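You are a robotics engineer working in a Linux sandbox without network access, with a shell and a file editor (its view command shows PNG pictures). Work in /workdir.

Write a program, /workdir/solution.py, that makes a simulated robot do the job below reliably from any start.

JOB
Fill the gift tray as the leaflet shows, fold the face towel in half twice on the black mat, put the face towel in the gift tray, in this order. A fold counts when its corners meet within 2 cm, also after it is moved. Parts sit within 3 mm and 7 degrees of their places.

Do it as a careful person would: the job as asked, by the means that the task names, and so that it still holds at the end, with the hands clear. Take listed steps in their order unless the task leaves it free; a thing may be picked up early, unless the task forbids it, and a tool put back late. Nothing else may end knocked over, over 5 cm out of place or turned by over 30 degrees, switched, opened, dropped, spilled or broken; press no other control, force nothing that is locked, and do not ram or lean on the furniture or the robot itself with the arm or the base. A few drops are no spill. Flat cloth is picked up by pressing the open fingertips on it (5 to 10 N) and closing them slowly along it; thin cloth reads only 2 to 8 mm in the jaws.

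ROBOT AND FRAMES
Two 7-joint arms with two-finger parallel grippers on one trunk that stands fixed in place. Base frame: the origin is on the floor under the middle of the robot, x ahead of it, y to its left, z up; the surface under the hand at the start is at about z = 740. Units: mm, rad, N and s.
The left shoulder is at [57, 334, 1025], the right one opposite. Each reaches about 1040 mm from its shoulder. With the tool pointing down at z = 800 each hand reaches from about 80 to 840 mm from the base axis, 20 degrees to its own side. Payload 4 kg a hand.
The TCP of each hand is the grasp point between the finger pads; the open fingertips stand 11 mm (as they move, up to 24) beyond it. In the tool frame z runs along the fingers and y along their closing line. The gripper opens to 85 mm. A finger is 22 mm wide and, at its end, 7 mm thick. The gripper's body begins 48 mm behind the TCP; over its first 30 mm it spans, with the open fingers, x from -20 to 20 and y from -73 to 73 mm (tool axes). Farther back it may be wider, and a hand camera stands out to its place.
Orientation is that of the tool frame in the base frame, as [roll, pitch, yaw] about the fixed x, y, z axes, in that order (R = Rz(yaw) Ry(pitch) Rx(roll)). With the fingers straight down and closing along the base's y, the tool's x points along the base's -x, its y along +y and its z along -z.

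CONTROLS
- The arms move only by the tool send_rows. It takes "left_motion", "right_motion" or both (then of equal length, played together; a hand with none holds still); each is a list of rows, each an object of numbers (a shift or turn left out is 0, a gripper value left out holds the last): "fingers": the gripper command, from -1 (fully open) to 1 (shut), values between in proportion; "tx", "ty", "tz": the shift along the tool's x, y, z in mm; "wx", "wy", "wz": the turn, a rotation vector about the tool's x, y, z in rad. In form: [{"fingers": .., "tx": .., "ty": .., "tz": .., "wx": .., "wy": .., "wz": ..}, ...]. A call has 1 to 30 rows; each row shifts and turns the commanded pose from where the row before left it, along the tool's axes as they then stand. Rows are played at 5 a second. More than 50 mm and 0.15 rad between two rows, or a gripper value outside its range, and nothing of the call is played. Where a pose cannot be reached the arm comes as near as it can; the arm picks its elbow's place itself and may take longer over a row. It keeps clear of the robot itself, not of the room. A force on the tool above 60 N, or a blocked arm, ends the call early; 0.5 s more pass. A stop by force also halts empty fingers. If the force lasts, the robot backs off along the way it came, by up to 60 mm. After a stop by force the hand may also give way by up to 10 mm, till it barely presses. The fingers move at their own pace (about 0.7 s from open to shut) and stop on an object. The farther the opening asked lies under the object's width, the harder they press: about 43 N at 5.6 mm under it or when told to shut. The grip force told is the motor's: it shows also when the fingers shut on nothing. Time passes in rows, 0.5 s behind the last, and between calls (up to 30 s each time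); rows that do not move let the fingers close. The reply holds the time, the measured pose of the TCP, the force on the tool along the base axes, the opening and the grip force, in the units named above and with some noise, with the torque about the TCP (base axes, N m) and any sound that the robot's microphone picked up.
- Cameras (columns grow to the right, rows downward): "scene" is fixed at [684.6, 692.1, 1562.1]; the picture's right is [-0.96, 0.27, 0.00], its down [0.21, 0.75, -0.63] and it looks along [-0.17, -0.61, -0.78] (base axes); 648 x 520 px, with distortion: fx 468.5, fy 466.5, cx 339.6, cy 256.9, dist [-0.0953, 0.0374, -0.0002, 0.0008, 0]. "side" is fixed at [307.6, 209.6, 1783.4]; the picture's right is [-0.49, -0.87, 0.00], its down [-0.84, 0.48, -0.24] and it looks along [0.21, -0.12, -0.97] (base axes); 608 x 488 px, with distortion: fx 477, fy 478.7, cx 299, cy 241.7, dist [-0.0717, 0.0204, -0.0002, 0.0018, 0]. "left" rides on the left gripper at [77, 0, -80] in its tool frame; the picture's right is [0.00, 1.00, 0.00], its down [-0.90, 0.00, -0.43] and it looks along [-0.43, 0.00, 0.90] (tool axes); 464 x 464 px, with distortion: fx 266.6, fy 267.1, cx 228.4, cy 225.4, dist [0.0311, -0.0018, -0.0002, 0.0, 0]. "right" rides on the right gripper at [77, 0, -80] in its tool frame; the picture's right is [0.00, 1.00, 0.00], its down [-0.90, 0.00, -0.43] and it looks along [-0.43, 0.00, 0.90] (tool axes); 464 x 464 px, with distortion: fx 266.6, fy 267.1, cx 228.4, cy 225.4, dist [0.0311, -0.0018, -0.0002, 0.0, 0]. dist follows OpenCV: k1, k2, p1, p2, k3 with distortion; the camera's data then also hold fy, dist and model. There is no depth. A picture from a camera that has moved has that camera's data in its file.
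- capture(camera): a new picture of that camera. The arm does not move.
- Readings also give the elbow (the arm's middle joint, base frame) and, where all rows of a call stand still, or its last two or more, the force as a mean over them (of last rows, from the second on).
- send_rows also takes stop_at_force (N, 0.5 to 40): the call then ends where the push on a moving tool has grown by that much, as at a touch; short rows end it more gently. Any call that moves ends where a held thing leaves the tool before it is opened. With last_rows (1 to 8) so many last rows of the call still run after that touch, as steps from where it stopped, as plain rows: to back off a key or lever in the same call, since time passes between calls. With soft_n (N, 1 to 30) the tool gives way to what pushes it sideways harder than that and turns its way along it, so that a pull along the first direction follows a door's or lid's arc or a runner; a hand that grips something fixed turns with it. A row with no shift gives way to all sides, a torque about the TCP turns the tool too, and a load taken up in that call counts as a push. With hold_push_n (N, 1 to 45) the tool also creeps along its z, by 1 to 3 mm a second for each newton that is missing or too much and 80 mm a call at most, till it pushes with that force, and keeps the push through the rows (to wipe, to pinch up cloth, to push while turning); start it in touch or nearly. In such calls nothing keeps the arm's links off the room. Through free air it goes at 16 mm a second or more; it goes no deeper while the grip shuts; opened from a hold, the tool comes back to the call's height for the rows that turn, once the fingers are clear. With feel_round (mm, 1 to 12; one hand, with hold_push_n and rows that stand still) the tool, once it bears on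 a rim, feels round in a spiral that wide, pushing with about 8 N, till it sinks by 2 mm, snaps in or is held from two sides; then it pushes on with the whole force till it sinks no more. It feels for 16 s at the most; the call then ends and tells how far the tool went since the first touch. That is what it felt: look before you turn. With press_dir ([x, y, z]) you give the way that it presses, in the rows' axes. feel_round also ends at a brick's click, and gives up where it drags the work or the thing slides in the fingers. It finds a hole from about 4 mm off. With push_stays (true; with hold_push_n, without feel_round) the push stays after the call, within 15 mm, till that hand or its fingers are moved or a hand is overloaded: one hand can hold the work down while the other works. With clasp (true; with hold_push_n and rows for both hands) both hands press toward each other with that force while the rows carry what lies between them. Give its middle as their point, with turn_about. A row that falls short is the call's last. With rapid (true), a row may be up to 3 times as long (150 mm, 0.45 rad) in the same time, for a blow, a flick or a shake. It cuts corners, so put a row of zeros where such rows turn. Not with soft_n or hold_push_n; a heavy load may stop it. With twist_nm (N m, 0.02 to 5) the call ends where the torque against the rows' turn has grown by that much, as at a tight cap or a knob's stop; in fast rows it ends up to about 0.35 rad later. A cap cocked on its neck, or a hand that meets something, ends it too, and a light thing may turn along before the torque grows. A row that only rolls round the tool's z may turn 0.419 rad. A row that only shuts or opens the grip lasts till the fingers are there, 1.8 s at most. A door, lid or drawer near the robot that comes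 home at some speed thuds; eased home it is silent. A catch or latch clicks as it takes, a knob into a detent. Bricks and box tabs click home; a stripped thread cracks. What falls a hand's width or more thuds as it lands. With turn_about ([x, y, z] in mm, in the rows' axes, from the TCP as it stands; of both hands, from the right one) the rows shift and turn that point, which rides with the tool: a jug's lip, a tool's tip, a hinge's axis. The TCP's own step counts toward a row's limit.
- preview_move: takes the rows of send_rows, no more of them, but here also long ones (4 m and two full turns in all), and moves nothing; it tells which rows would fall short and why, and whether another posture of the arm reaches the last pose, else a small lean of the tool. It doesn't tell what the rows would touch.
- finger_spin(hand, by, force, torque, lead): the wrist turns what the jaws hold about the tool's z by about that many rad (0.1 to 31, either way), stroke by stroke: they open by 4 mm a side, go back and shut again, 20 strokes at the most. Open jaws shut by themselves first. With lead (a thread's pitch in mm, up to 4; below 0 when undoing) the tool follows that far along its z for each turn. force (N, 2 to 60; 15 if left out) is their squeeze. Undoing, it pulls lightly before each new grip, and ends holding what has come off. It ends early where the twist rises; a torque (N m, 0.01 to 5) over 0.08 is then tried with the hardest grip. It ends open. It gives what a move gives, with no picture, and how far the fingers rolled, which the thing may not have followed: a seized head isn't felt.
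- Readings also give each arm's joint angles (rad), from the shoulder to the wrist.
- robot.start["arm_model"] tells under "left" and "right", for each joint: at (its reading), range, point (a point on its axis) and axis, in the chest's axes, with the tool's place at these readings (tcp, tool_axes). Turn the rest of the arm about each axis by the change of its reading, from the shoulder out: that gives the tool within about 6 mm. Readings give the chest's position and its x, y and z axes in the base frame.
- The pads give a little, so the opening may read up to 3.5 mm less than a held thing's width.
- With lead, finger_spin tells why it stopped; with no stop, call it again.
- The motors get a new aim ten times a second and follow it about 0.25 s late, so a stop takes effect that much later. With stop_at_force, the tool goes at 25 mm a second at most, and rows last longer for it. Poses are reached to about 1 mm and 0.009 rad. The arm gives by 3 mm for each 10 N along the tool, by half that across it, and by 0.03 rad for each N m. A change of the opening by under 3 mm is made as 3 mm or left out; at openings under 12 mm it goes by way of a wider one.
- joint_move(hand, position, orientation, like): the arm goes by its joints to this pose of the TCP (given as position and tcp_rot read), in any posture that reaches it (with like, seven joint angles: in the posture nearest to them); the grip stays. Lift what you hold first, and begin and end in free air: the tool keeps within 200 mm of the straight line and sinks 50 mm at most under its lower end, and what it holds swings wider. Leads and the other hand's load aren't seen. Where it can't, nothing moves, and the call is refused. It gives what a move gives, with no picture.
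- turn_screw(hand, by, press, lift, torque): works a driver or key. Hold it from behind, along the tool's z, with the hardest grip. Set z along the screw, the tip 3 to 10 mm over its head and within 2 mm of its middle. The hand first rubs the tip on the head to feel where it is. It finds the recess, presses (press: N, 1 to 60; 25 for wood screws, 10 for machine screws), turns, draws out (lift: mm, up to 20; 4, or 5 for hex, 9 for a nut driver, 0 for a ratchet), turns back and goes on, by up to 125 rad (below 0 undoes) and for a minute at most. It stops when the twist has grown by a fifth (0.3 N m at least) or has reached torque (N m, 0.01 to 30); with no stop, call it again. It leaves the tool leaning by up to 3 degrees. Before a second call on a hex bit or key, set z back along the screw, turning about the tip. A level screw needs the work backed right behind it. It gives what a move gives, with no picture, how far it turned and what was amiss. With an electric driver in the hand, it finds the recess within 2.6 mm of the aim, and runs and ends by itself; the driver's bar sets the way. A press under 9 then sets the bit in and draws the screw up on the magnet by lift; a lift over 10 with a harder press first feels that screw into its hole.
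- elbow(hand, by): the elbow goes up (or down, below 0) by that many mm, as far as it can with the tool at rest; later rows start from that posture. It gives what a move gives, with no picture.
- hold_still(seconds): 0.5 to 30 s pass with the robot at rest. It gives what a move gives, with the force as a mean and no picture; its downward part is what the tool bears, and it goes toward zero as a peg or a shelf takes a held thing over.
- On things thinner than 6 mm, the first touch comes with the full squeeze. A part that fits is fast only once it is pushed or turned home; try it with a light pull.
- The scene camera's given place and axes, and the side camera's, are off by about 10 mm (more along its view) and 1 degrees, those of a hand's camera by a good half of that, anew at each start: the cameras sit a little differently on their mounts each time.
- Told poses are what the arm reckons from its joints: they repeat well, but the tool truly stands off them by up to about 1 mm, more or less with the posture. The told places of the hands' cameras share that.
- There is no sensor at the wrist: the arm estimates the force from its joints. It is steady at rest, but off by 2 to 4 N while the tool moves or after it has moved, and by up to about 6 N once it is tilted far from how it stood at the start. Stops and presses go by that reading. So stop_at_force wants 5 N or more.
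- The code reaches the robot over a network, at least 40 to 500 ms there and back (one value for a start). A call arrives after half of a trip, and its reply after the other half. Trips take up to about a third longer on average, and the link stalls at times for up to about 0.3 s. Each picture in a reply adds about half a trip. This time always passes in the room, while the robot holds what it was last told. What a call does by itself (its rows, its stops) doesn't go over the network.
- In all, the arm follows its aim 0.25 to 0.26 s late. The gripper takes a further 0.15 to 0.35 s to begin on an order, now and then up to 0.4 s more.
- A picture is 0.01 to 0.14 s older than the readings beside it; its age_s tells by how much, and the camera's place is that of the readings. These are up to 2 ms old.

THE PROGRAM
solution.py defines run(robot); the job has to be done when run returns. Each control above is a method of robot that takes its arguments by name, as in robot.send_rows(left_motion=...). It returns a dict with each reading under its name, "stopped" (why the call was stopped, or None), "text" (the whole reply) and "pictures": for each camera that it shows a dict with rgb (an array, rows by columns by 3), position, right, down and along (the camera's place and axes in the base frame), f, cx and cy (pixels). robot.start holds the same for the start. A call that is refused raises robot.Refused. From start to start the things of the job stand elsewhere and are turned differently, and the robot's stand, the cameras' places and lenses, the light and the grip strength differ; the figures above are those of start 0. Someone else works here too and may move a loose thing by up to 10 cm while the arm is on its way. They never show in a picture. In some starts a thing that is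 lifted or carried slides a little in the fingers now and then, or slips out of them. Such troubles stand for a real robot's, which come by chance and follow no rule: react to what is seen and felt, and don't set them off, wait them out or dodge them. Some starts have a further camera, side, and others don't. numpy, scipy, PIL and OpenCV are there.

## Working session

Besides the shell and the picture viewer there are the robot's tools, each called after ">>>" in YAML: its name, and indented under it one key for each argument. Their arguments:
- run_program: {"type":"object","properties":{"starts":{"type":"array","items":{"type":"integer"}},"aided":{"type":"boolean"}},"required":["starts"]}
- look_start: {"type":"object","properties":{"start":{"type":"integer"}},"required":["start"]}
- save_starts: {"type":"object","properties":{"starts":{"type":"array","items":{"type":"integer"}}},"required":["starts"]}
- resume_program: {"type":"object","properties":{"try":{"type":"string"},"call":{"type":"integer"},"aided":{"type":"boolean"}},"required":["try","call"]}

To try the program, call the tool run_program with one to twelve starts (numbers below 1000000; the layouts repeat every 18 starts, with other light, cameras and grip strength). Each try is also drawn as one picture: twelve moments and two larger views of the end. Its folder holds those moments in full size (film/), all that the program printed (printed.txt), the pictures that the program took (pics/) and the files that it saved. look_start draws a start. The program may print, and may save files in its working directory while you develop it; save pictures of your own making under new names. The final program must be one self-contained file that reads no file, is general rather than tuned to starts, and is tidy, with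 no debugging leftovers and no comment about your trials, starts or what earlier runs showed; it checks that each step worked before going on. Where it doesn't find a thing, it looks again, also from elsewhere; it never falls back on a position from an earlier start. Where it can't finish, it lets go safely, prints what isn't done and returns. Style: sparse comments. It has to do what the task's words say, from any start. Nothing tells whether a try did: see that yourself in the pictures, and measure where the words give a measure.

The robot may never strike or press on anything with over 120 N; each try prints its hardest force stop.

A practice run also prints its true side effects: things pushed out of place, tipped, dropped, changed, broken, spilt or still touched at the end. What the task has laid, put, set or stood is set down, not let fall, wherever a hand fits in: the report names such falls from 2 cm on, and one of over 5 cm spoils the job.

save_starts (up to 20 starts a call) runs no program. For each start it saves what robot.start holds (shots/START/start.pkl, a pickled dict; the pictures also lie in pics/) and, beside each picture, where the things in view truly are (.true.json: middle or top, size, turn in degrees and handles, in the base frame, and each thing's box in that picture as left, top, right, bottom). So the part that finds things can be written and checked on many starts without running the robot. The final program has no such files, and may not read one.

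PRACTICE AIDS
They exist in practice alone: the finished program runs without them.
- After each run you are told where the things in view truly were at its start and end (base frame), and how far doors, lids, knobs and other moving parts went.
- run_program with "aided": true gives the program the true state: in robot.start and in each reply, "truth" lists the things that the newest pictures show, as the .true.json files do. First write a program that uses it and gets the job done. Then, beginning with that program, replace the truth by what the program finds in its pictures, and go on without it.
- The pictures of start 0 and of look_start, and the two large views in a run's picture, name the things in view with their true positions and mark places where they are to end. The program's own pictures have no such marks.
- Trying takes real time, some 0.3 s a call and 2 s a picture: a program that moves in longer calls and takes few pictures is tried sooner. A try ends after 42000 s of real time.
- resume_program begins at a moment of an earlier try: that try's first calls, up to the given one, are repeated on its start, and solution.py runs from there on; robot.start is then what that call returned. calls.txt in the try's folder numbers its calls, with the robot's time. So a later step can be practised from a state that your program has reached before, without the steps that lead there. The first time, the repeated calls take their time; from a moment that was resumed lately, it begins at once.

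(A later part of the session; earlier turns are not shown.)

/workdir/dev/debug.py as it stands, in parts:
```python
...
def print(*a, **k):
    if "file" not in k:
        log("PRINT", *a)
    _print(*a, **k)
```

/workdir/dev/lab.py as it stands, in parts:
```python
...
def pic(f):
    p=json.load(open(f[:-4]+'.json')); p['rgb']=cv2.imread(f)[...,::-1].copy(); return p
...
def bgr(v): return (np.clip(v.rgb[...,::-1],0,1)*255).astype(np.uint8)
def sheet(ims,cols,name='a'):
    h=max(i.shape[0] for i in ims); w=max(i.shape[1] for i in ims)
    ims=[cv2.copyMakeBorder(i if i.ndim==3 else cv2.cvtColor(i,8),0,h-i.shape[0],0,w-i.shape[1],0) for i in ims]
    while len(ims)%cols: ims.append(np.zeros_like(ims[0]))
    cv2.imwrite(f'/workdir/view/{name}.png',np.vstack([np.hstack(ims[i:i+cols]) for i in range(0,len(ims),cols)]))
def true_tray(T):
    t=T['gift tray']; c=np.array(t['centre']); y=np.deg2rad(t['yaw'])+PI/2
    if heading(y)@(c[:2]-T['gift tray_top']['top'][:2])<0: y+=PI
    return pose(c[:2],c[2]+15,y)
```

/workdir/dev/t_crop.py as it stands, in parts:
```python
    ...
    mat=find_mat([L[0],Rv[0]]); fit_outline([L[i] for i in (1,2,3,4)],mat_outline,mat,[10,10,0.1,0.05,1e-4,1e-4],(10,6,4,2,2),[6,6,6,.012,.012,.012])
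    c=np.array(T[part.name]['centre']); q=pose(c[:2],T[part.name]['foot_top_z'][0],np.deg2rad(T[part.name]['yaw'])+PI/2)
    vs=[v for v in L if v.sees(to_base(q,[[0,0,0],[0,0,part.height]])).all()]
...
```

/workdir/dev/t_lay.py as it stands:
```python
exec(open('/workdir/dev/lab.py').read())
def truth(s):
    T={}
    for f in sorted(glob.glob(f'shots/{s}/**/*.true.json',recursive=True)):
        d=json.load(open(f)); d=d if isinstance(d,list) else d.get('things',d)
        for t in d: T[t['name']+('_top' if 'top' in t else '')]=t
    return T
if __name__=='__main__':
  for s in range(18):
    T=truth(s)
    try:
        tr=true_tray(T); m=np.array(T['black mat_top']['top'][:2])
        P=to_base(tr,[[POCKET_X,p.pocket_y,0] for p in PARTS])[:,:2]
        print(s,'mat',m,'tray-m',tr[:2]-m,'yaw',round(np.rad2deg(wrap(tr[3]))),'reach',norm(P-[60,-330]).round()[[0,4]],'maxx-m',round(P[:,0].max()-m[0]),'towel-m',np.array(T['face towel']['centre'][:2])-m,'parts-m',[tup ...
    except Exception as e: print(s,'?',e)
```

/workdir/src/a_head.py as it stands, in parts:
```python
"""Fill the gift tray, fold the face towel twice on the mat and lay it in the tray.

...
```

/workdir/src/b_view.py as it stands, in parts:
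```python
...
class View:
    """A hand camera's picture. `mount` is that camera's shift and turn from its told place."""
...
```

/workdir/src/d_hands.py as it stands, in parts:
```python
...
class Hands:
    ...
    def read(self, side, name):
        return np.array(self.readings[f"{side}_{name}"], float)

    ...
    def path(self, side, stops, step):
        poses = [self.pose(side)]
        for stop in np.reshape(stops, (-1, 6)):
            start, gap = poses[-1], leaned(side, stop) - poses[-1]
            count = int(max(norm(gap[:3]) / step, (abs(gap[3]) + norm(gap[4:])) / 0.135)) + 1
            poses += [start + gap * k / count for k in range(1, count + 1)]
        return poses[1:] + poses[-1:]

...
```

```bash
cd /workdir; for s in 0 2 7 11; do echo == $s; grep -v -e ' spot ' -e 'cannot get' runs/007_start$s/log.txt | cut -c1-210 | awk '!/ tray \[/ || NR%3==0' | head -62; done
```

```text
== 0
  21.7 calibrated [575.54 129.17 741.99  -0.    -0.     0.  ] [ 573.66 -137.26  766.65    4.78    0.      0.01] 0.91 0.85 {'left': array([-2.77, -0.54,  5.42, -0.  , -0.01, -0.  ]), 'right': array([-5.59, -1.7 
  33.0 relay face cream jar 4.8 [688.09 401.49 781.57   1.31  -0.    -0.  ]
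  43.3 measure left face cream jar 0.96 [691.09 401.49 740.     0.     0.     0.  ] err [ 2.1  0.5 -0.5] tilt 0
  43.3    fit 0.67 [689.4  400.82 740.    -0.04   0.     0.  ] err [ 0.4 -0.2 -0.5] tilt 0 last 0.98
  56.1    took 41.9 42.3
  62.7    down [ 1.06 -0.37  0.23  0.   -0.   -0.  ]
  78.4 measure right face cream jar 0.95 [482.54 108.17 742.    -0.04   0.     0.  ] err [-1.5  3.2 -0.5] tilt 0
  78.4    fit 0.54 [483.11 105.32 742.    -0.09   0.    -0.  ] err [-0.9  0.3 -0.5] tilt 0 last 0.98
  89.3    took 42.8 41.9
  95.9 tray [ 574.07 -136.82  766.66    4.78    0.      0.01] 0.63
 103.3    in [ 0.09 -0.96 12.4  -0.   -0.   -0.  ] [ 0.4 -0.4  1.1]
 121.4    felt [ 0.19 -0.46 11.5  -0.01  0.01 -0.  ] -0.09, -0.01]
right_grip_width: 42.8
right_grip_force: 41.5
right_joint angles: [-0.028, 0.932, -0.318, 1.244, 0.295, 1.002, 2.875]
right_elbow: [395.9, -344.9, 1276.9]
right joints allow a turn about the tool's z of: [6.283, -0.524]
the right tool went since the first touch: [0.1, 0.2, -0.5]
chest position: [-0.4, 0.1, 1024.8]
chest axes: [[1.0, 0.0, 0.0003], [0.0, 1.0, 0.0], [-0.0003, 0.0, 1.0]]
 123.0    in [-0.61 -0.36 11.6  -0.    0.01 -0.  ] [0.4 0.  0.4]
 127.2    end err [  0.8   1.4 -12. ] tilt 1
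 130.2 relay lip balm 5.4 [420.43 384.92 783.87   2.36   0.    -0.  ]
 138.7 measure left lip balm 0.94 [420.43 384.92 740.     0.     0.     0.  ] err [ 0.4 -1.1  0.1] tilt 0
 138.7    fit 0.57 [420.84 385.97 740.    -0.18   0.     0.  ] err [ 0.8 -0.   0.2] tilt 0 last 0.92
 152.1    took 18.0 42.6
 158.4    down [-0.34  0.43 -0.27  0.   -0.   -0.  ]
 174.7 measure right lip balm 0.95 [467.54 108.17 742.    -0.18   0.     0.  ] err [-1.5  1.2  0.1] tilt 0
 174.7    fit 0.48 [467.46 107.01 742.    -0.47   0.    -0.  ] err [-1.5  0.   0.1] tilt 0 last 0.99
 185.7    took 17.6 42.7
 199.6    in [-0.21 -0.12 13.2  -0.    0.    0.  ] [ 0.9 -0.3  1.8]
 217.7    felt [-0.11  0.68 13.2  -0.    0.    0.01] , 0.03]
right_grip_width: 17.6
right_grip_force: 42.8
right_joint angles: [-0.103, 0.852, -0.431, 1.429, 0.38, 0.937, 2.714]
right_elbow: [373.1, -368.1, 1304.1]
right joints allow a turn about the tool's z of: [6.283, -0.698]
the right tool went since the first touch: [-0.1, 0.5, 0.0]
chest position: [-0.3, 0.2, 1024.8]
chest axes: [[1.0, 0.0, 0.0003], [0.0, 1.0, -0.0001], [-0.0003, 0.0001, 1.0]]
 219.3    in [-0.11  0.68 13.2  -0.    0.    0.01] [-0.3 -0.1  1.1]
 223.5    end err [ -1.9  -1.1 -12.4] tilt 1
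 226.2 tray [ 584.52 -131.04  766.66    4.69    0.      0.01] 0.85
 226.2 relay wrapped soap 5.12 [487.17 378.33 783.78   0.79  -0.    -0.  ]
 235.4 measure left wrapped soap 0.96 [487.17 378.33 740.     0.89   0.     0.  ] err [1.2 0.3 0. ] tilt 0 dyaw 0.7
 235.4    fit 0.7 [486.32 377.42 740.     0.87   0.     0.  ] err [ 0.3 -0.6  0. ] tilt 0 dyaw 0.1 last 0.98
 247.9    took 20.0 43.1
 254.1    down [ 0.66  0.03 -0.68 -0.    0.   -0.  ]
 268.2 measure right wrapped soap 0.96 [482.54 117.17 742.     0.87   0.     0.  ] err [-1.5 -0.8  0. ] tilt 0 dyaw -0.9
 268.2    fit 0.7 [483.84 117.64 742.     0.89  -0.    -0.  ] err [-0.2 -0.4 -0. ] tilt 0 dyaw -0.2 last 0.98
 279.5    took 50.0 42.7
 283.8 tray [ 585.21 -130.48  766.67    4.69    0.      0.01] 0.83
 293.2    in [-0.41 -0.39 12.58  0.01  0.   -0.01] [ 0.5 -1.3  2.1]
 311.3    felt [ 0.29 -0.09 12.68 -0.    0.    0.  ]  0.18]
right_grip_width: 50.0
right_grip_force: 42.5
right_joint angles: [-0.138, 0.834, -0.494, 1.546, 0.463, 0.874, 2.604]
right_elbow: [366.0, -379.1, 1308.9]
right joints allow a turn about the tool's z of: [6.283, -0.873]
the right tool went since the first touch: [0.5, 0.3, -0.1]
chest position: [-0.2, 0.2, 1024.8]
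chest axes: [[1.0, 0.0, 0.0001], [0.0, 1.0, -0.0001], [-0.0001, 0.0001, 1.0]]
== 2
  17.3 calibrated [424.83 -20.89 742.    -0.    -0.    -0.  ] [ 440.6  -274.78  780.25    0.39   -0.      0.01] 0.86 0.89 {'left': array([-0.67, -2.5 , -3.37,  0.  , -0.  , -0.01]), 'right': array([-0.92,  4.13
  40.4 measure right face cream jar 0.9 [259.99 222.51 740.     0.     0.     0.  ] err [ 2.  -3.5 -0.5] tilt 0
  40.4    fit 0.43 [258.61 225.68 740.     0.     0.     0.  ] err [ 0.6 -0.3 -0.5] tilt 0 last 0.98
  49.3    took 42.9 36.6
  58.3 tray [ 441.21 -274.64  780.24    0.39   -0.      0.01] 0.81
  59.9 tray None 0.56
  67.2    in [-0.34  0.3  -1.6  -0.    0.01  0.  ] [-1.  -1.   0.3]
  70.7    end err [0.5 0.1 0.7] tilt 1
  79.0 relay lip balm 6.79 [693.75 141.83 783.87   0.    -0.    -0.  ]
  86.0 measure left lip balm 0.93 [693.75 141.83 740.     0.     0.     0.  ] err [-1.2 -1.2  0.1] tilt 0
  86.0    fit 0.72 [694.66 142.17 740.     0.19   0.    -0.  ] err [-0.3 -0.8  0.2] tilt 0 last 0.92
  98.3    took 18.2 36.9
 104.7    down [ 0.47  0.49 -0.27 -0.   -0.   -0.  ]
 118.1 measure right lip balm 0.84 [ 334.83 -104.89  742.      0.19    0.      0.  ] err [ 1.8 -0.9  0.1] tilt 0
 118.1    fit 0.34 [ 337.52 -106.51  742.      0.19   -0.     -0.  ] err [ 4.5 -2.5  0.1] tilt 0 last 0.97
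 127.3    took 17.5 36.4
 142.6    in [ 0.7   0.63 17.03 -0.   -0.   -0.  ] [-0.4 -0.9 -0.3]
 148.9 STOP stopped in row 5 (right hand): it sank and bears again, or is held from two sides; the commanded pose is now the measured one
 148.9    felt [-1.3   5.23 -0.37 -0.   -0.01 -0.01] 94, -1.007]
right_elbow: [305.1, -168.9, 1326.8]
right joints allow a turn about the tool's z of: [2.443, -5.411]
the right tool went since the first touch: [-2.3, 4.6, -17.2]
chest position: [0.0, 0.1, 1024.8]
chest axes: [[1.0, 0.0, 0.0], [0.0, 1.0, 0.0], [0.0, 0.0, 1.0]]
stopped in row 5 (right hand): it sank and bears again, or is held from two sides; the commanded pose is now the measured one
 150.1    in [-1.3   5.33 -0.37 -0.   -0.01 -0.01] [ 0.2 -0.7  0.8]
 153.4    end err [ 0.7 -1.1  0.9] tilt 1
 161.8 relay wrapped soap 5.14 [485.3  243.56 780.39   1.57  -0.    -0.  ]
 167.5 measure left wrapped soap 0.96 [485.3  246.56 740.     0.     0.     0.  ] err [-0.7  0.6  0. ] tilt 0 dyaw 1.0
 167.5    fit 0.74 [485.72 245.54 740.     0.     0.     0.  ] err [-0.3 -0.5 -0. ] tilt 0 dyaw 1.2 last 0.98
 179.8    took 50.5 36.7
 186.1    down [-0.13 -0.01  0.31 -0.    0.   -0.  ]
 199.4 measure right wrapped soap 0.84 [ 331.83 -107.89  742.     -0.2     0.      0.  ] err [-0.2 -3.9  0. ] tilt 0 dyaw -10.3
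 199.4    fit 0.48 [ 331.52 -106.79  742.     -0.14    0.     -0.  ] err [-0.5 -2.8  0. ] tilt 0 dyaw -7.0 last 0.97
 208.6    took 52.1 36.2
 210.2 STOP stopped in row 4 (right hand): the held thing left the tool; the commanded pose is now the measured one
 210.2 PRINT wrapped soap: it slipped out of the fingers; trying again
 224.1 measure right wrapped soap 0.87 [ 334.15 -106.34  742.     -0.2     0.      0.  ] err [ 1.1 -1.3  0. ] tilt 0 dyaw -3.5
 224.1    fit 0.66 [ 333.37 -105.07  742.     -0.14   -0.     -0.  ] err [ 0.4 -0.1  0. ] tilt 0 dyaw -0.1 last 0.97
 233.4    took 50.2 36.5
 240.8 tray [ 441.45 -274.21  780.19    0.39   -0.      0.01] 0.66
 247.6    in [-0.07  0.4  -1.61  0.   -0.    0.  ] [-0.5 -0.6 -0.2]
 251.3    end err [ 0.6 -0.2  1.3] tilt 1 dyaw -0.7
 259.6 tray [ 440.2  -273.87  780.19    0.4    -0.      0.01] 0.91
 259.6 relay roll-on perfume inf [ 425.99 -557.32  786.18   -1.05   -0.3     0.52]
 263.5 relay roll-on perfume inf [ 425.99 -557.32  786.18   -1.05   -0.3     0.52]
 267.4 relay roll-on perfume inf [ 425.99 -557.32  786.18   -1.05   -0.3     0.52]
 271.3 tray [ 440.5  -273.68  780.17    0.4    -0.      0.01] 0.89
 271.3 relay roll-on perfume inf [ 425.99 -557.32  786.18   -1.05   -0.3     0.52]
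 275.2 relay roll-on perfume inf [ 425.99 -554.32  786.18   -1.05   -0.3     0.52]
 279.3 relay roll-on perfume inf [ 422.99 -554.32  786.18   -1.05   -0.3     0.52]
 283.2 tray [ 439.88 -273.81  780.16    0.4    -0.      0.01] 0.92
 283.2 relay roll-on perfume inf [ 422.99 -557.32  786.18   -1.05   -0.3     0.52]
 287.1 relay roll-on perfume inf [ 422.99 -554.32  786.18   -1.05   -0.3     0.52]
== 7
  17.2 calibrated [524.15 -20.45 742.    -0.    -0.    -0.  ] [ 546.41 -275.7   770.98    2.31   -0.      0.01] 0.91 0.9 {'left': array([ 0.94, -0.75, -1.55,  0.  , -0.01,  0.01]), 'right': array([ 4.36, -2.75,
  39.6 measure right face cream jar 0.98 [341.44  89.04 740.     0.     0.     0.  ] err [-1.6 -1.  -1.5] tilt 4
  39.6    fit 0.57 [342.52  89.04 740.    -0.01   0.     0.  ] err [-0.5 -1.  -1.5] tilt 4 last 0.96
  43.2 PRINT face cream jar: something is in the fingers' way; trying again
  49.5 tray [ 546.39 -275.72  770.99    2.31   -0.      0.01] 0.8
  59.7 measure right face cream jar 0.96 [369.71 130.2  742.     0.     0.     0.  ] err [-1.3  2.2 -0.5] tilt 0
  59.7    fit 0.72 [370.51 128.02 742.     0.09   0.    -0.  ] err [-0.5  0.  -0.5] tilt 0 last 0.98
  68.5    took 42.4 40.4
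  81.2    in [ 0.48  0.04  7.56 -0.    0.   -0.  ] [-1.8 -0.4  0.9]
  85.1    end err [-0.8 -0.5 -8.2] tilt 1
 100.7 measure right lip balm 0.96 [344.8  258.98 740.     0.     0.     0.  ] err [-1.2 -0.   0.1] tilt 0
 100.7    fit 0.67 [345.45 258.43 740.    -0.22  -0.     0.  ] err [-0.5 -0.6  0.2] tilt 0 last 0.96
 109.8    took 18.0 41.0
 115.0 tray [ 545.96 -275.55  771.      2.31   -0.      0.01] 0.82
 122.8    in [-0.1  -0.11  8.04 -0.   -0.    0.  ] [-0.4 -0.3  1.3]
 126.5    end err [ 0.8  1.  -8.4] tilt 1
 131.1 relay wrapped soap 4.94 [453.21 259.24 780.39   0.79  -0.    -0.  ]
 138.5 measure left wrapped soap 0.97 [453.21 259.24 740.     2.46   0.     0.  ] err [-0.8 -1.8  0. ] tilt 0 dyaw -3.3
 138.5    fit 0.69 [453.12 260.76 740.     2.48   0.     0.  ] err [-0.9 -0.2  0. ] tilt 0 dyaw -1.7 last 0.98
 149.4    took 50.0 41.0
 155.1    down [-0.35 -0.35 -0.19 -0.   -0.   -0.  ]
 167.9 measure right wrapped soap 0.98 [419.15 -20.45 742.     2.48   0.     0.  ] err [0.1 0.6 0. ] tilt 0 dyaw -0.7
 167.9    fit 0.79 [418.08 -21.5  742.     2.47  -0.    -0.  ] err [-0.9 -0.5 -0. ] tilt 0 dyaw -1.7 last 0.99
 177.1    took 50.4 40.3
 187.4    in [-0.34  0.43  7.88 -0.   -0.   -0.01] [-0.1 -0.2  1.2]
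 191.1    end err [-0.7 -0.3 -7.4] tilt 1 dyaw -0.3
 195.8 relay roll-on perfume inf [ 517.28 -548.61  786.18   -1.05   -0.3     0.52]
 199.6 relay roll-on perfume inf [ 517.28 -548.61  786.18   -1.05   -0.3     0.52]
 203.3 tray [ 546.06 -275.41  771.06    2.31   -0.      0.01] 0.75
 203.3 relay roll-on perfume inf [ 517.28 -548.61  786.18   -1.05   -0.3     0.52]
 207.0 relay roll-on perfume inf [ 517.28 -548.61  786.18   -1.05   -0.3     0.52]
 210.8 relay roll-on perfume inf [ 517.28 -548.61  786.18   -1.05   -0.3     0.52]
 214.5 tray [ 546.31 -275.81  771.08    2.31   -0.      0.01] 0.76
 214.5 relay roll-on perfume inf [ 520.28 -548.61  786.18   -1.05   -0.3     0.52]
 218.3 relay roll-on perfume inf [ 517.28 -548.61  786.18   -1.05   -0.3     0.52]
 222.0 relay roll-on perfume inf [ 517.28 -548.61  786.18   -1.05   -0.3     0.52]
== 11
  18.4 calibrated [575.04  29.29 741.99   0.     0.    -0.  ] [ 584.82 -238.04  777.87    1.35   -0.      0.01] 0.84 0.92 {'left': array([-0.65,  0.61, -2.32,  0.  , -0.  , -0.01]), 'right': array([ 3.29,  0.1 
  29.1 relay face cream jar 4.96 [739.56 303.69 781.57   1.05  -0.    -0.  ]
  37.8 measure left face cream jar 0.98 [739.56 303.69 740.     0.     0.     0.  ] err [-0.4 -0.3 -0.5] tilt 0
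  37.8    fit 0.67 [739.67 303.9  740.     0.02  -0.    -0.  ] err [-0.3 -0.1 -0.5] tilt 0 last 0.98
  45.8    took 41.9 20.9
  52.0    down [ 0.46 -0.79  0.63  0.   -0.   -0.  ]
  66.0 measure right face cream jar 0.87 [458.04   2.29 742.     0.02   0.     0.  ] err [-1.  -2.7 -0.5] tilt 0
  66.0    fit 0.47 [458.35   4.82 742.    -0.01   0.     0.  ] err [-0.7 -0.2 -0.5] tilt 0 last 0.96
  75.2    took 41.9 20.5
  82.7 tray None 0.6
  89.7    in [ 0.09  0.49  1.3   0.   -0.   -0.  ] [-1.8  0.9 -0.1]
  93.4    end err [ 0.4 -0.8 -0.7] tilt 0
  99.6 tray [ 584.36 -238.4   777.88    1.35   -0.      0.01] 0.74
  99.6 relay lip balm 4.85 [389.82 250.47 783.87   1.05  -0.    -0.  ]
 108.0 measure left lip balm 0.96 [389.82 250.47 740.     0.     0.     0.  ] err [-0.2 -1.5  0.1] tilt 0
 108.0    fit 0.67 [389.4  251.23 740.     0.19  -0.     0.  ] err [-0.6 -0.8  0.2] tilt 0 last 0.97
 119.5    took 17.9 20.9
 125.1    down [ 0.06 -0.49  0.93  0.   -0.    0.  ]
 139.3 measure right lip balm 0.87 [458.04   2.29 742.     0.19   0.     0.  ] err [ 0.  -3.7  0.1] tilt 0
 139.3    fit 0.42 [457.97   6.1  742.     0.11  -0.    -0.  ] err [-0.   0.1  0.2] tilt 0 last 0.96
 148.7    took 17.9 20.5
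 154.6 tray [ 584.48 -237.86  777.89    1.35   -0.      0.01] 0.8
 163.0    in [ 0.13  0.27  0.74  0.   -0.01 -0.  ] [-0.1  1.2  0.3]
 166.5    end err [ 0.8 -0.3 -1.2] tilt 0
 172.7 relay wrapped soap 4.99 [476.9  291.74 780.39   0.79  -0.    -0.  ]
 180.3 measure left wrapped soap 0.97 [476.9  291.74 740.     2.26   0.     0.  ] err [-0.1 -1.3  0. ] tilt 0 dyaw -3.7
 180.3    fit 0.7 [476.63 292.78 740.     2.29   0.     0.  ] err [-0.4 -0.2  0. ] tilt 0 dyaw -1.8 last 0.98
 191.9    took 49.9 21.0
 197.6    down [ 0.46 -0.09 -0.39 -0.    0.    0.  ]
 212.1 measure right wrapped soap 0.9 [458.04   8.29 742.     2.29   0.     0.  ] err [0.  2.3 0. ] tilt 0 dyaw -0.8
 212.1    fit 0.62 [457.69   5.41 742.     2.29  -0.    -0.  ] err [-0.3 -0.6  0. ] tilt 0 dyaw -0.9 last 0.99
 218.2    took 49.9 20.5
 235.0    in [-0.08 -0.3   0.9   0.    0.   -0.  ] [-1.8  1.5  0.2]
 238.7    end err [ 1.  -0.7 -0.4] tilt 0 dyaw 0.1
 245.1 relay roll-on perfume inf [ 572.38 -507.59  786.18   -1.05   -0.3     0.52]
 249.1 relay roll-on perfume inf [ 572.38 -507.59  786.18   -1.05   -0.3     0.52]
 253.0 tray [ 584.43 -238.57  777.92    1.35   -0.      0.01] 0.67
 253.0 relay roll-on perfume inf [ 572.38 -507.59  786.18   -1.05   -0.3     0.52]
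 256.9 relay roll-on perfume inf [ 572.38 -507.59  786.18   -1.05   -0.3     0.52]
 260.9 relay roll-on perfume inf [ 572.38 -507.59  786.18   -1.05   -0.3     0.52]
 264.8 tray [ 584.2  -238.61  777.96    1.35   -0.      0.01] 0.69
 264.8 relay roll-on perfume inf [ 572.38 -507.59  786.18   -1.05   -0.3     0.52]
 268.7 relay roll-on perfume inf [ 572.38 -507.59  786.18   -1.05   -0.3     0.52]
 272.7 relay roll-on perfume inf [ 572.38 -507.59  786.18   -1.05   -0.3     0.52]
```

```bash
cd /workdir && grep -v -e ' spot ' runs/007_start0/log.txt | grep '^ *[0-9]' | cut -c1-170 | sed -n '/^ 3[2-9][0-9]/,$p' | head -40; grep -n -B4 -A2 'left the tool' runs/007_start0/moves.txt runs/007_start2/moves.txt | cut -c1-260; grep -B3 -A1 'stop_at_force.: 8} stopped' runs/007_start7/moves.txt | cut -c1-250; python - <<'E'
exec(open('/workdir/dev/t_lay.py').read().replace("__name__=='__main__'","False"))
for s in range(18):
    T=truth(s); t=T['gift tray']; print(s,t['centre'][2],t['tilt'],t['foot_top_z'],T['gift tray_top']['top'][2],end=' | ')
E
```

```text
 329.4 measure left roll-on perfume 0.57 [836.97 420.04 740.     0.     0.     0.  ] err [ 1.  -1.  -0.2] tilt 0
 329.4    fit 0.5 [835.39 420.04 740.    -0.13   0.     0.  ] err [-0.6 -1.  -0.2] tilt 0 last 0.2
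 342.6    took 22.0 42.2
 349.8    down [-0.44  0.93  0.72 -0.    0.    0.  ]
 367.7 measure right roll-on perfume 0.71 [482.54 117.17 742.    -0.13   0.     0.  ] err [-0.5 -0.8 -0.2] tilt 0
 367.7    fit 0.54 [482.2  118.19 742.     0.02  -0.    -0.  ] err [-0.8  0.2 -0.3] tilt 0 last 0.81
 379.3    took 21.6 43.5
 383.5 tray [ 584.11 -131.96  766.69    4.68    0.      0.01] 0.93
 385.7 tray [ 583.78 -131.79  766.69    4.68    0.      0.01] 0.68
 393.0    in [-0.48  0.01 11.98  0.    0.    0.  ] [ 2.  -0.5  1.7]
 396.8    end err [ -0.4  -0.5 -11.8] tilt 1
 399.5 tray [ 583.74 -132.12  766.7     4.68    0.      0.01] 0.8
 399.5 relay serum bottle 14.13 [849.05 308.5  792.29   0.     0.3    0.  ]
 408.4 measure left serum bottle 0.8 [849.05 311.5  740.     0.     0.     0.  ] err [ 4.1  0.5 -1. ] tilt 0
 408.4    fit 0.47 [845.48 310.23 740.    -0.15   0.     0.  ] err [ 0.5 -0.8 -1. ] tilt 0 last 0.83
 422.3    took 27.5 42.4
 424.5 STOP stopped in row 6 (left hand): the held thing left the tool; the commanded pose is now the measured one
 424.5 TEXT heard: thud
 424.5 PRINT serum bottle: it slipped out of the fingers; trying again
 429.8 tray [ 583.84 -131.95  766.71    4.68    0.      0.01] 0.82
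 429.8 relay serum bottle 16.47 [723.71 241.14 794.29   1.31  -0.    -0.  ]
 437.6 measure left serum bottle 0.5 [735.71 232.14 742.     0.     0.     0.  ] err [-17.3 -11.9  25. ] tilt 84
 437.6    fit 0.21 [738.18 232.63 742.     0.02   0.    -0.  ] err [-14.8 -11.4  25. ] tilt 84 last 0.67
 451.6    took 0.0 32.5
 453.5 PRINT serum bottle: the fingers did not close on it; trying again
 459.7 tray [ 583.85 -132.12  766.71    4.68    0.      0.01] 0.77
 459.7 relay serum bottle inf [ 639.55 -404.55  792.29   -0.79   -0.42    0.42]
 459.7 PRINT serum bottle: the hand cannot get at it; trying again
 465.1 tray [ 583.76 -132.09  766.72    4.68    0.      0.01] 0.79
 465.1 relay serum bottle inf [ 639.55 -407.55  792.29   -0.79   -0.42    0.42]
 465.1 PRINT serum bottle: the hand cannot get at it; trying again
 470.4 tray [ 583.79 -132.18  766.73    4.68    0.      0.01] 0.78
 470.4 relay serum bottle inf [ 639.55 -407.55  792.29   -0.79   -0.42    0.42]
 470.4 PRINT serum bottle: the hand cannot get at it; trying again
 475.7 tray [ 583.76 -132.3   766.74    4.68    0.      0.01] 0.78
 475.7 relay serum bottle inf [ 639.55 -407.55  792.29   -0.79   -0.42    0.42]
 475.7 PRINT serum bottle: the hand cannot get at it; trying again
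 481.0 tray [ 583.96 -132.09  766.75    4.68    0.      0.01] 0.77
 481.0 relay serum bottle inf [ 639.55 -407.55  792.29   -0.79   -0.42    0.42]
 481.0 PRINT serum bottle: the hand cannot get at it; trying again
runs/007_start0/moves.txt-153-199 418.0 left [845.9  310.4  792.6   -0.15   0.29  -0.05] miss [ 0.42  0.17  0.31 -0.   -0.01 -0.  ] w 48.4 0.0 F [-1.9, -0.2, 1.8] j7 2.993 {} 
runs/007_start0/moves.txt-154-200 419.3 left [845.9  310.4  792.9   -0.15   0.3   -0.04] miss [ 0.42  0.17  0.61 -0.    0.    0.01] w 48.4 0.0 F [-0.4, 0.3, 1.1] j7 2.974 {} 
runs/007_start0/moves.txt-155-201 420.6 left [845.4  309.4  791.8   -0.15   0.3   -0.05] miss [-0.08 -0.83 -0.49 -0.    0.   -0.  ] w 48.4 0.1 F [-2.5, 0.6, 1.6] j7 2.978 {} 
runs/007_start0/moves.txt-156-202 422.3 left [845.4  309.5  791.7   -0.15   0.3   -0.05] miss [ 0.   0.1 -0.1  0.   0.   0. ] w 27.5 42.4 F [-2.6, 0.5, 1.6] j7 2.978 {} 
runs/007_start0/moves.txt:157:203 424.5 left [744.3  257.1  892.7   -0.15   0.3   -0.05] miss [261.76 139.93  84.41   0.     0.01  -0.  ] w 0.0 34.2 F [-1.3, 1.9, 0.8] j7 2.658 {} stopped in row 6 (left hand): the held thing left the tool; the commanded pose i
runs/007_start0/moves.txt-158-204 425.8 left [744.1  257.   915.2   -0.15   0.3   -0.05] miss [-0.2 -0.1  0.2 -0.   0.  -0. ] w 0.0 34.2 F [-0.5, 0.0, 0.5] j7 2.683 {} 
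runs/007_start0/moves.txt-159-205 427.1 right [ 533.5 -212.9 1059.8   -0.     0.     0. ] miss [ 0.  -0.1 -0.1 -0.   0.   0. ] w 84.8 0.0 F [1.7, -1.0, -0.2] j7 2.637 {} 
--
runs/007_start2/moves.txt-92-116 204.7 right [ 331.7  -106.2   792.1    -1.71    0.     -0.  ] miss [ 0.18  0.59  0.71  0.    0.   -0.  ] w 70.3 0.1 F [0.6, -1.2, -1.4] j7 0.353 {} 
runs/007_start2/moves.txt-93-117 205.8 right [ 331.5  -107.2   790.4    -1.71   -0.01    0.  ] miss [-0.02 -0.41 -0.99 -0.   -0.01  0.  ] w 70.3 0.1 F [0.8, -0.9, -2.7] j7 0.363 {} 
runs/007_start2/moves.txt-94-118 206.8 right [ 331.7  -106.3   791.6    -1.71    0.     -0.  ] miss [ 0.18  0.49  0.21  0.    0.   -0.  ] w 70.3 0.1 F [0.6, -1.3, -2.3] j7 0.353 {} 
runs/007_start2/moves.txt-95-119 208.6 right [ 331.7  -106.3   791.8    -1.71    0.     -0.  ] miss [ 0.   0.   0.2 -0.  -0.  -0. ] w 52.1 36.2 F [0.7, -1.4, -2.4] j7 0.353 {} 
runs/007_start2/moves.txt:96:121 210.2 right [ 336.9  -110.7   889.2    -1.78    0.      0.  ] miss [-215.16  126.51   -0.32    2.54    0.     -0.01] w 35.6 1.9 F [-0.4, -0.2, -1.1] j7 0.464 {} stopped in row 4 (right hand): the held thing left the tool; the c
runs/007_start2/moves.txt-97-122 211.2 left [ 352.4   225.6  1079.6     0.01    0.     -0.  ] miss [0.1 0.  0.  0.  0.  0. ] w 70.0 0.0 F [-0.6, 0.4, 0.8] j7 2.325 {} 
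runs/007_start2/moves.txt-98-123 212.3 right [ 336.9  -110.8   914.9    -1.77    0.     -0.  ] miss [-0.1 -0.3 -0.1  0.   0.  -0. ] w 0.0 23.9 F [1.0, 0.3, -2.9] j7 0.499 {} 
21 36.1 right [351.1  146.4  914.6   -1.76  -0.    -0.  ] miss [-0.78  0.36 -0.4   0.   -0.   -0.  ] w 85.2 0.1 F [0.6, -0.5, -0.4] j7 0.201 {} 
23 39.6 right [289.   106.2  915.    -0.27   0.     0.  ] miss [ 0.69 -0.08  0.   -0.01  0.    0.  ] w 85.2 0.1 F [0.4, 0.7, -0.3] j7 1.398 {} 
25 41.5 right [341.8   88.8  814.2   -0.28  -0.    -0.  ] miss [-0.72 -0.24 -0.37  0.   -0.   -0.  ] w 63.2 0.1 F [0.0, -0.6, 1.7] j7 1.421 {} 
26 43.2 right [343.3   92.1  803.1   -0.28   0.01   0.02] miss [ 0.78  3.06 12.53 -0.    0.01  0.02] w 63.2 0.0 F [1.3, -0.1, 1.4] j7 1.405 {'stop_at_force': 8} stopped in row 5 (right hand): the force on the tool changed by as much as was asked; the
27 45.0 left [ 454.5   422.6  1079.6     0.17    0.     -0.  ] miss [-0.3  0.7  0.   0.   0.   0. ] w 85.2 0.0 F [-0.8, -0.9, 1.1] j7 3.07 {} 
0 757.0 1 [740.0, 773.0] 747.0 | 1 755.0 0 [740.0, 770.0] 745.0 | 2 757.0 1 [740.0, 773.0] 746.0 | 3 757.0 1 [740.0, 774.0] 747.0 | 4 755.0 0 [740.0, 770.0] 745.0 | 5 756.0 1 [740.0, 773.0] 746.0 | 6 756.0 1 [740.0, 772.0] 746.0 | 7 757.0 1 [740.0, 773.0] 746.0 | 8 756.0 0 [740.0, 772.0] 746.0 | 9 755.0 0 [740.0, 770.0] 745.0 | 10 756.0 0 [740.0, 773.0] 747.0 | 11 757.0 1 [740.0, 773.0] 746.0 | 12 757.0 1 [740.0, 773.0] 747.0 | 13 756.0 0 [740.0, 773.0] 747.0 | 14 757.0 0 [740.0, 773.0] 747.0 | 15 756.0 0 [740.0, 773.0] 746.0 | 16 757.0 1 [740.0, 773.0] 746.0 | 17 756.0 0 [740.0, 773.0] 746.0 | 
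```

View /workdir/runs/007_start0/film.png

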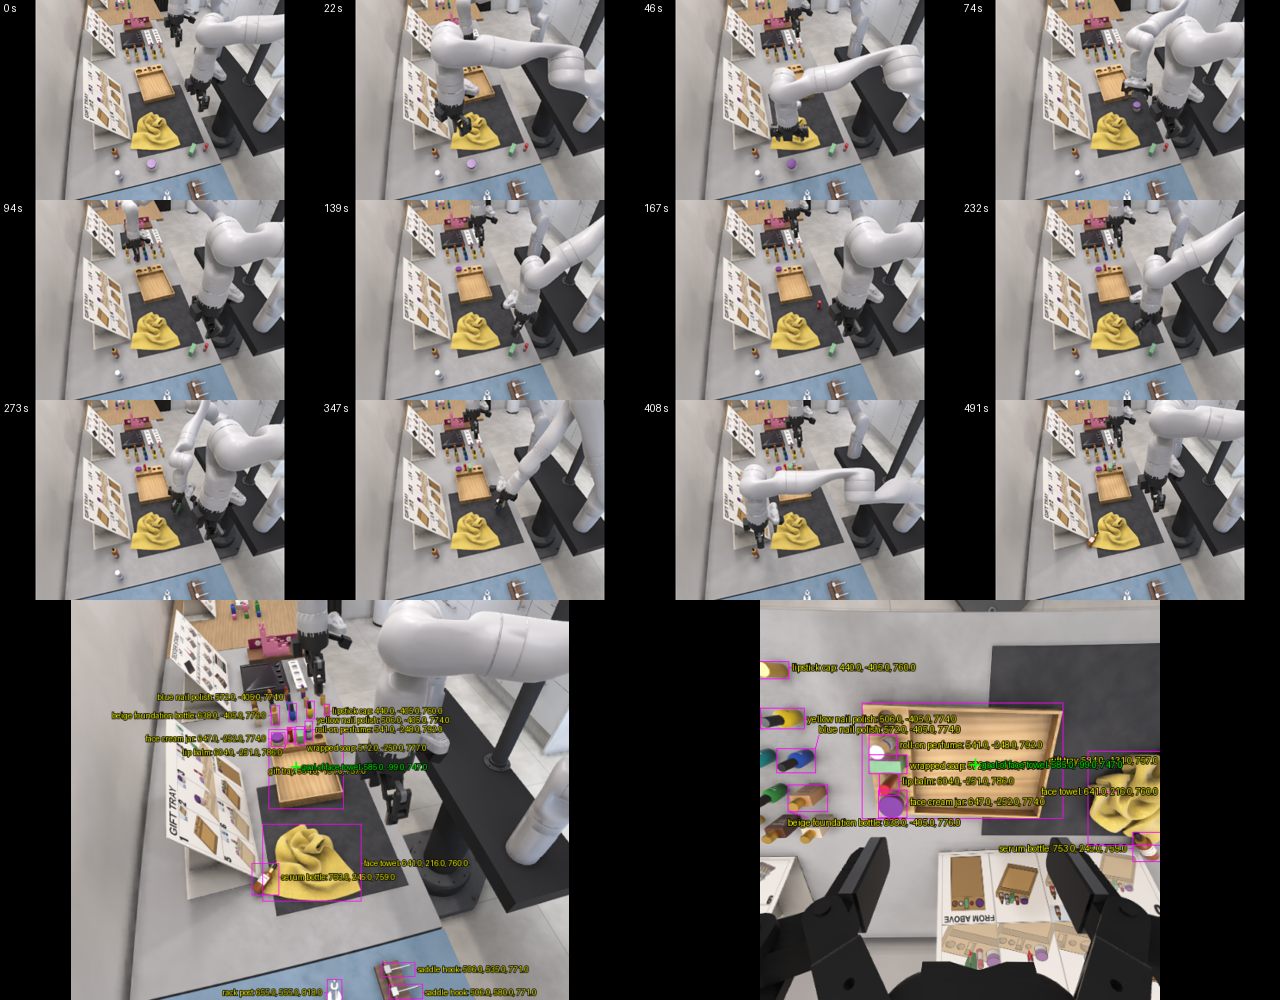

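```bash
cd /workdir && cat >> dev/lab.py <<'E'
def shots(run):
    S=[json.loads(l) for l in open(glob.glob(f'/workdir/runs/{run}')[0]+'/shots.jsonl')]
    d=glob.glob(f'/workdir/runs/{run}')[0]
    fs=[f for f in sorted(glob.glob(d+'/pics/*.png'),key=lambda f:int(os.path.basename(f).split('_')[0])) if not os.path.basename(f).startswith('000')]
    assert len(fs)==len(S),(len(fs),len(S))
    for s,f in zip(S,fs): s['file']=f; s['hand']=np.array(s['hand'])
    return S
def view_of(s,mount=None): return View(pic(s['file']),np.array(s['mount']) if mount is None else mount,s['width'])
def rot(im): return cv2.rotate(im,cv2.ROTATE_180)
def tag(im,t): cv2.putText(im,t,(3,14),0,0.5,(0,0,255),1,cv2.LINE_AA); return im
E
python - <<'E'
exec(open('/workdir/dev/lab.py').read())
S=[s for s in shots('007_start0') if s['width']<60 and s['side']=='right']
print(len(S),[round(s['t']) for s in S])
sel=[s for s in S if round(s['t']) in ()] or S
ims=[tag(cv2.resize(rot(bgr(view_of(s))),(380,380)),f"{s['t']} z{s['hand'][2]:.0f}") for s in S][:20]
sheet(ims,5)
E
```

```text
18 [89, 94, 96, 103, 127, 186, 190, 192, 200, 224, 280, 284, 286, 293, 379, 384, 386, 397]
```

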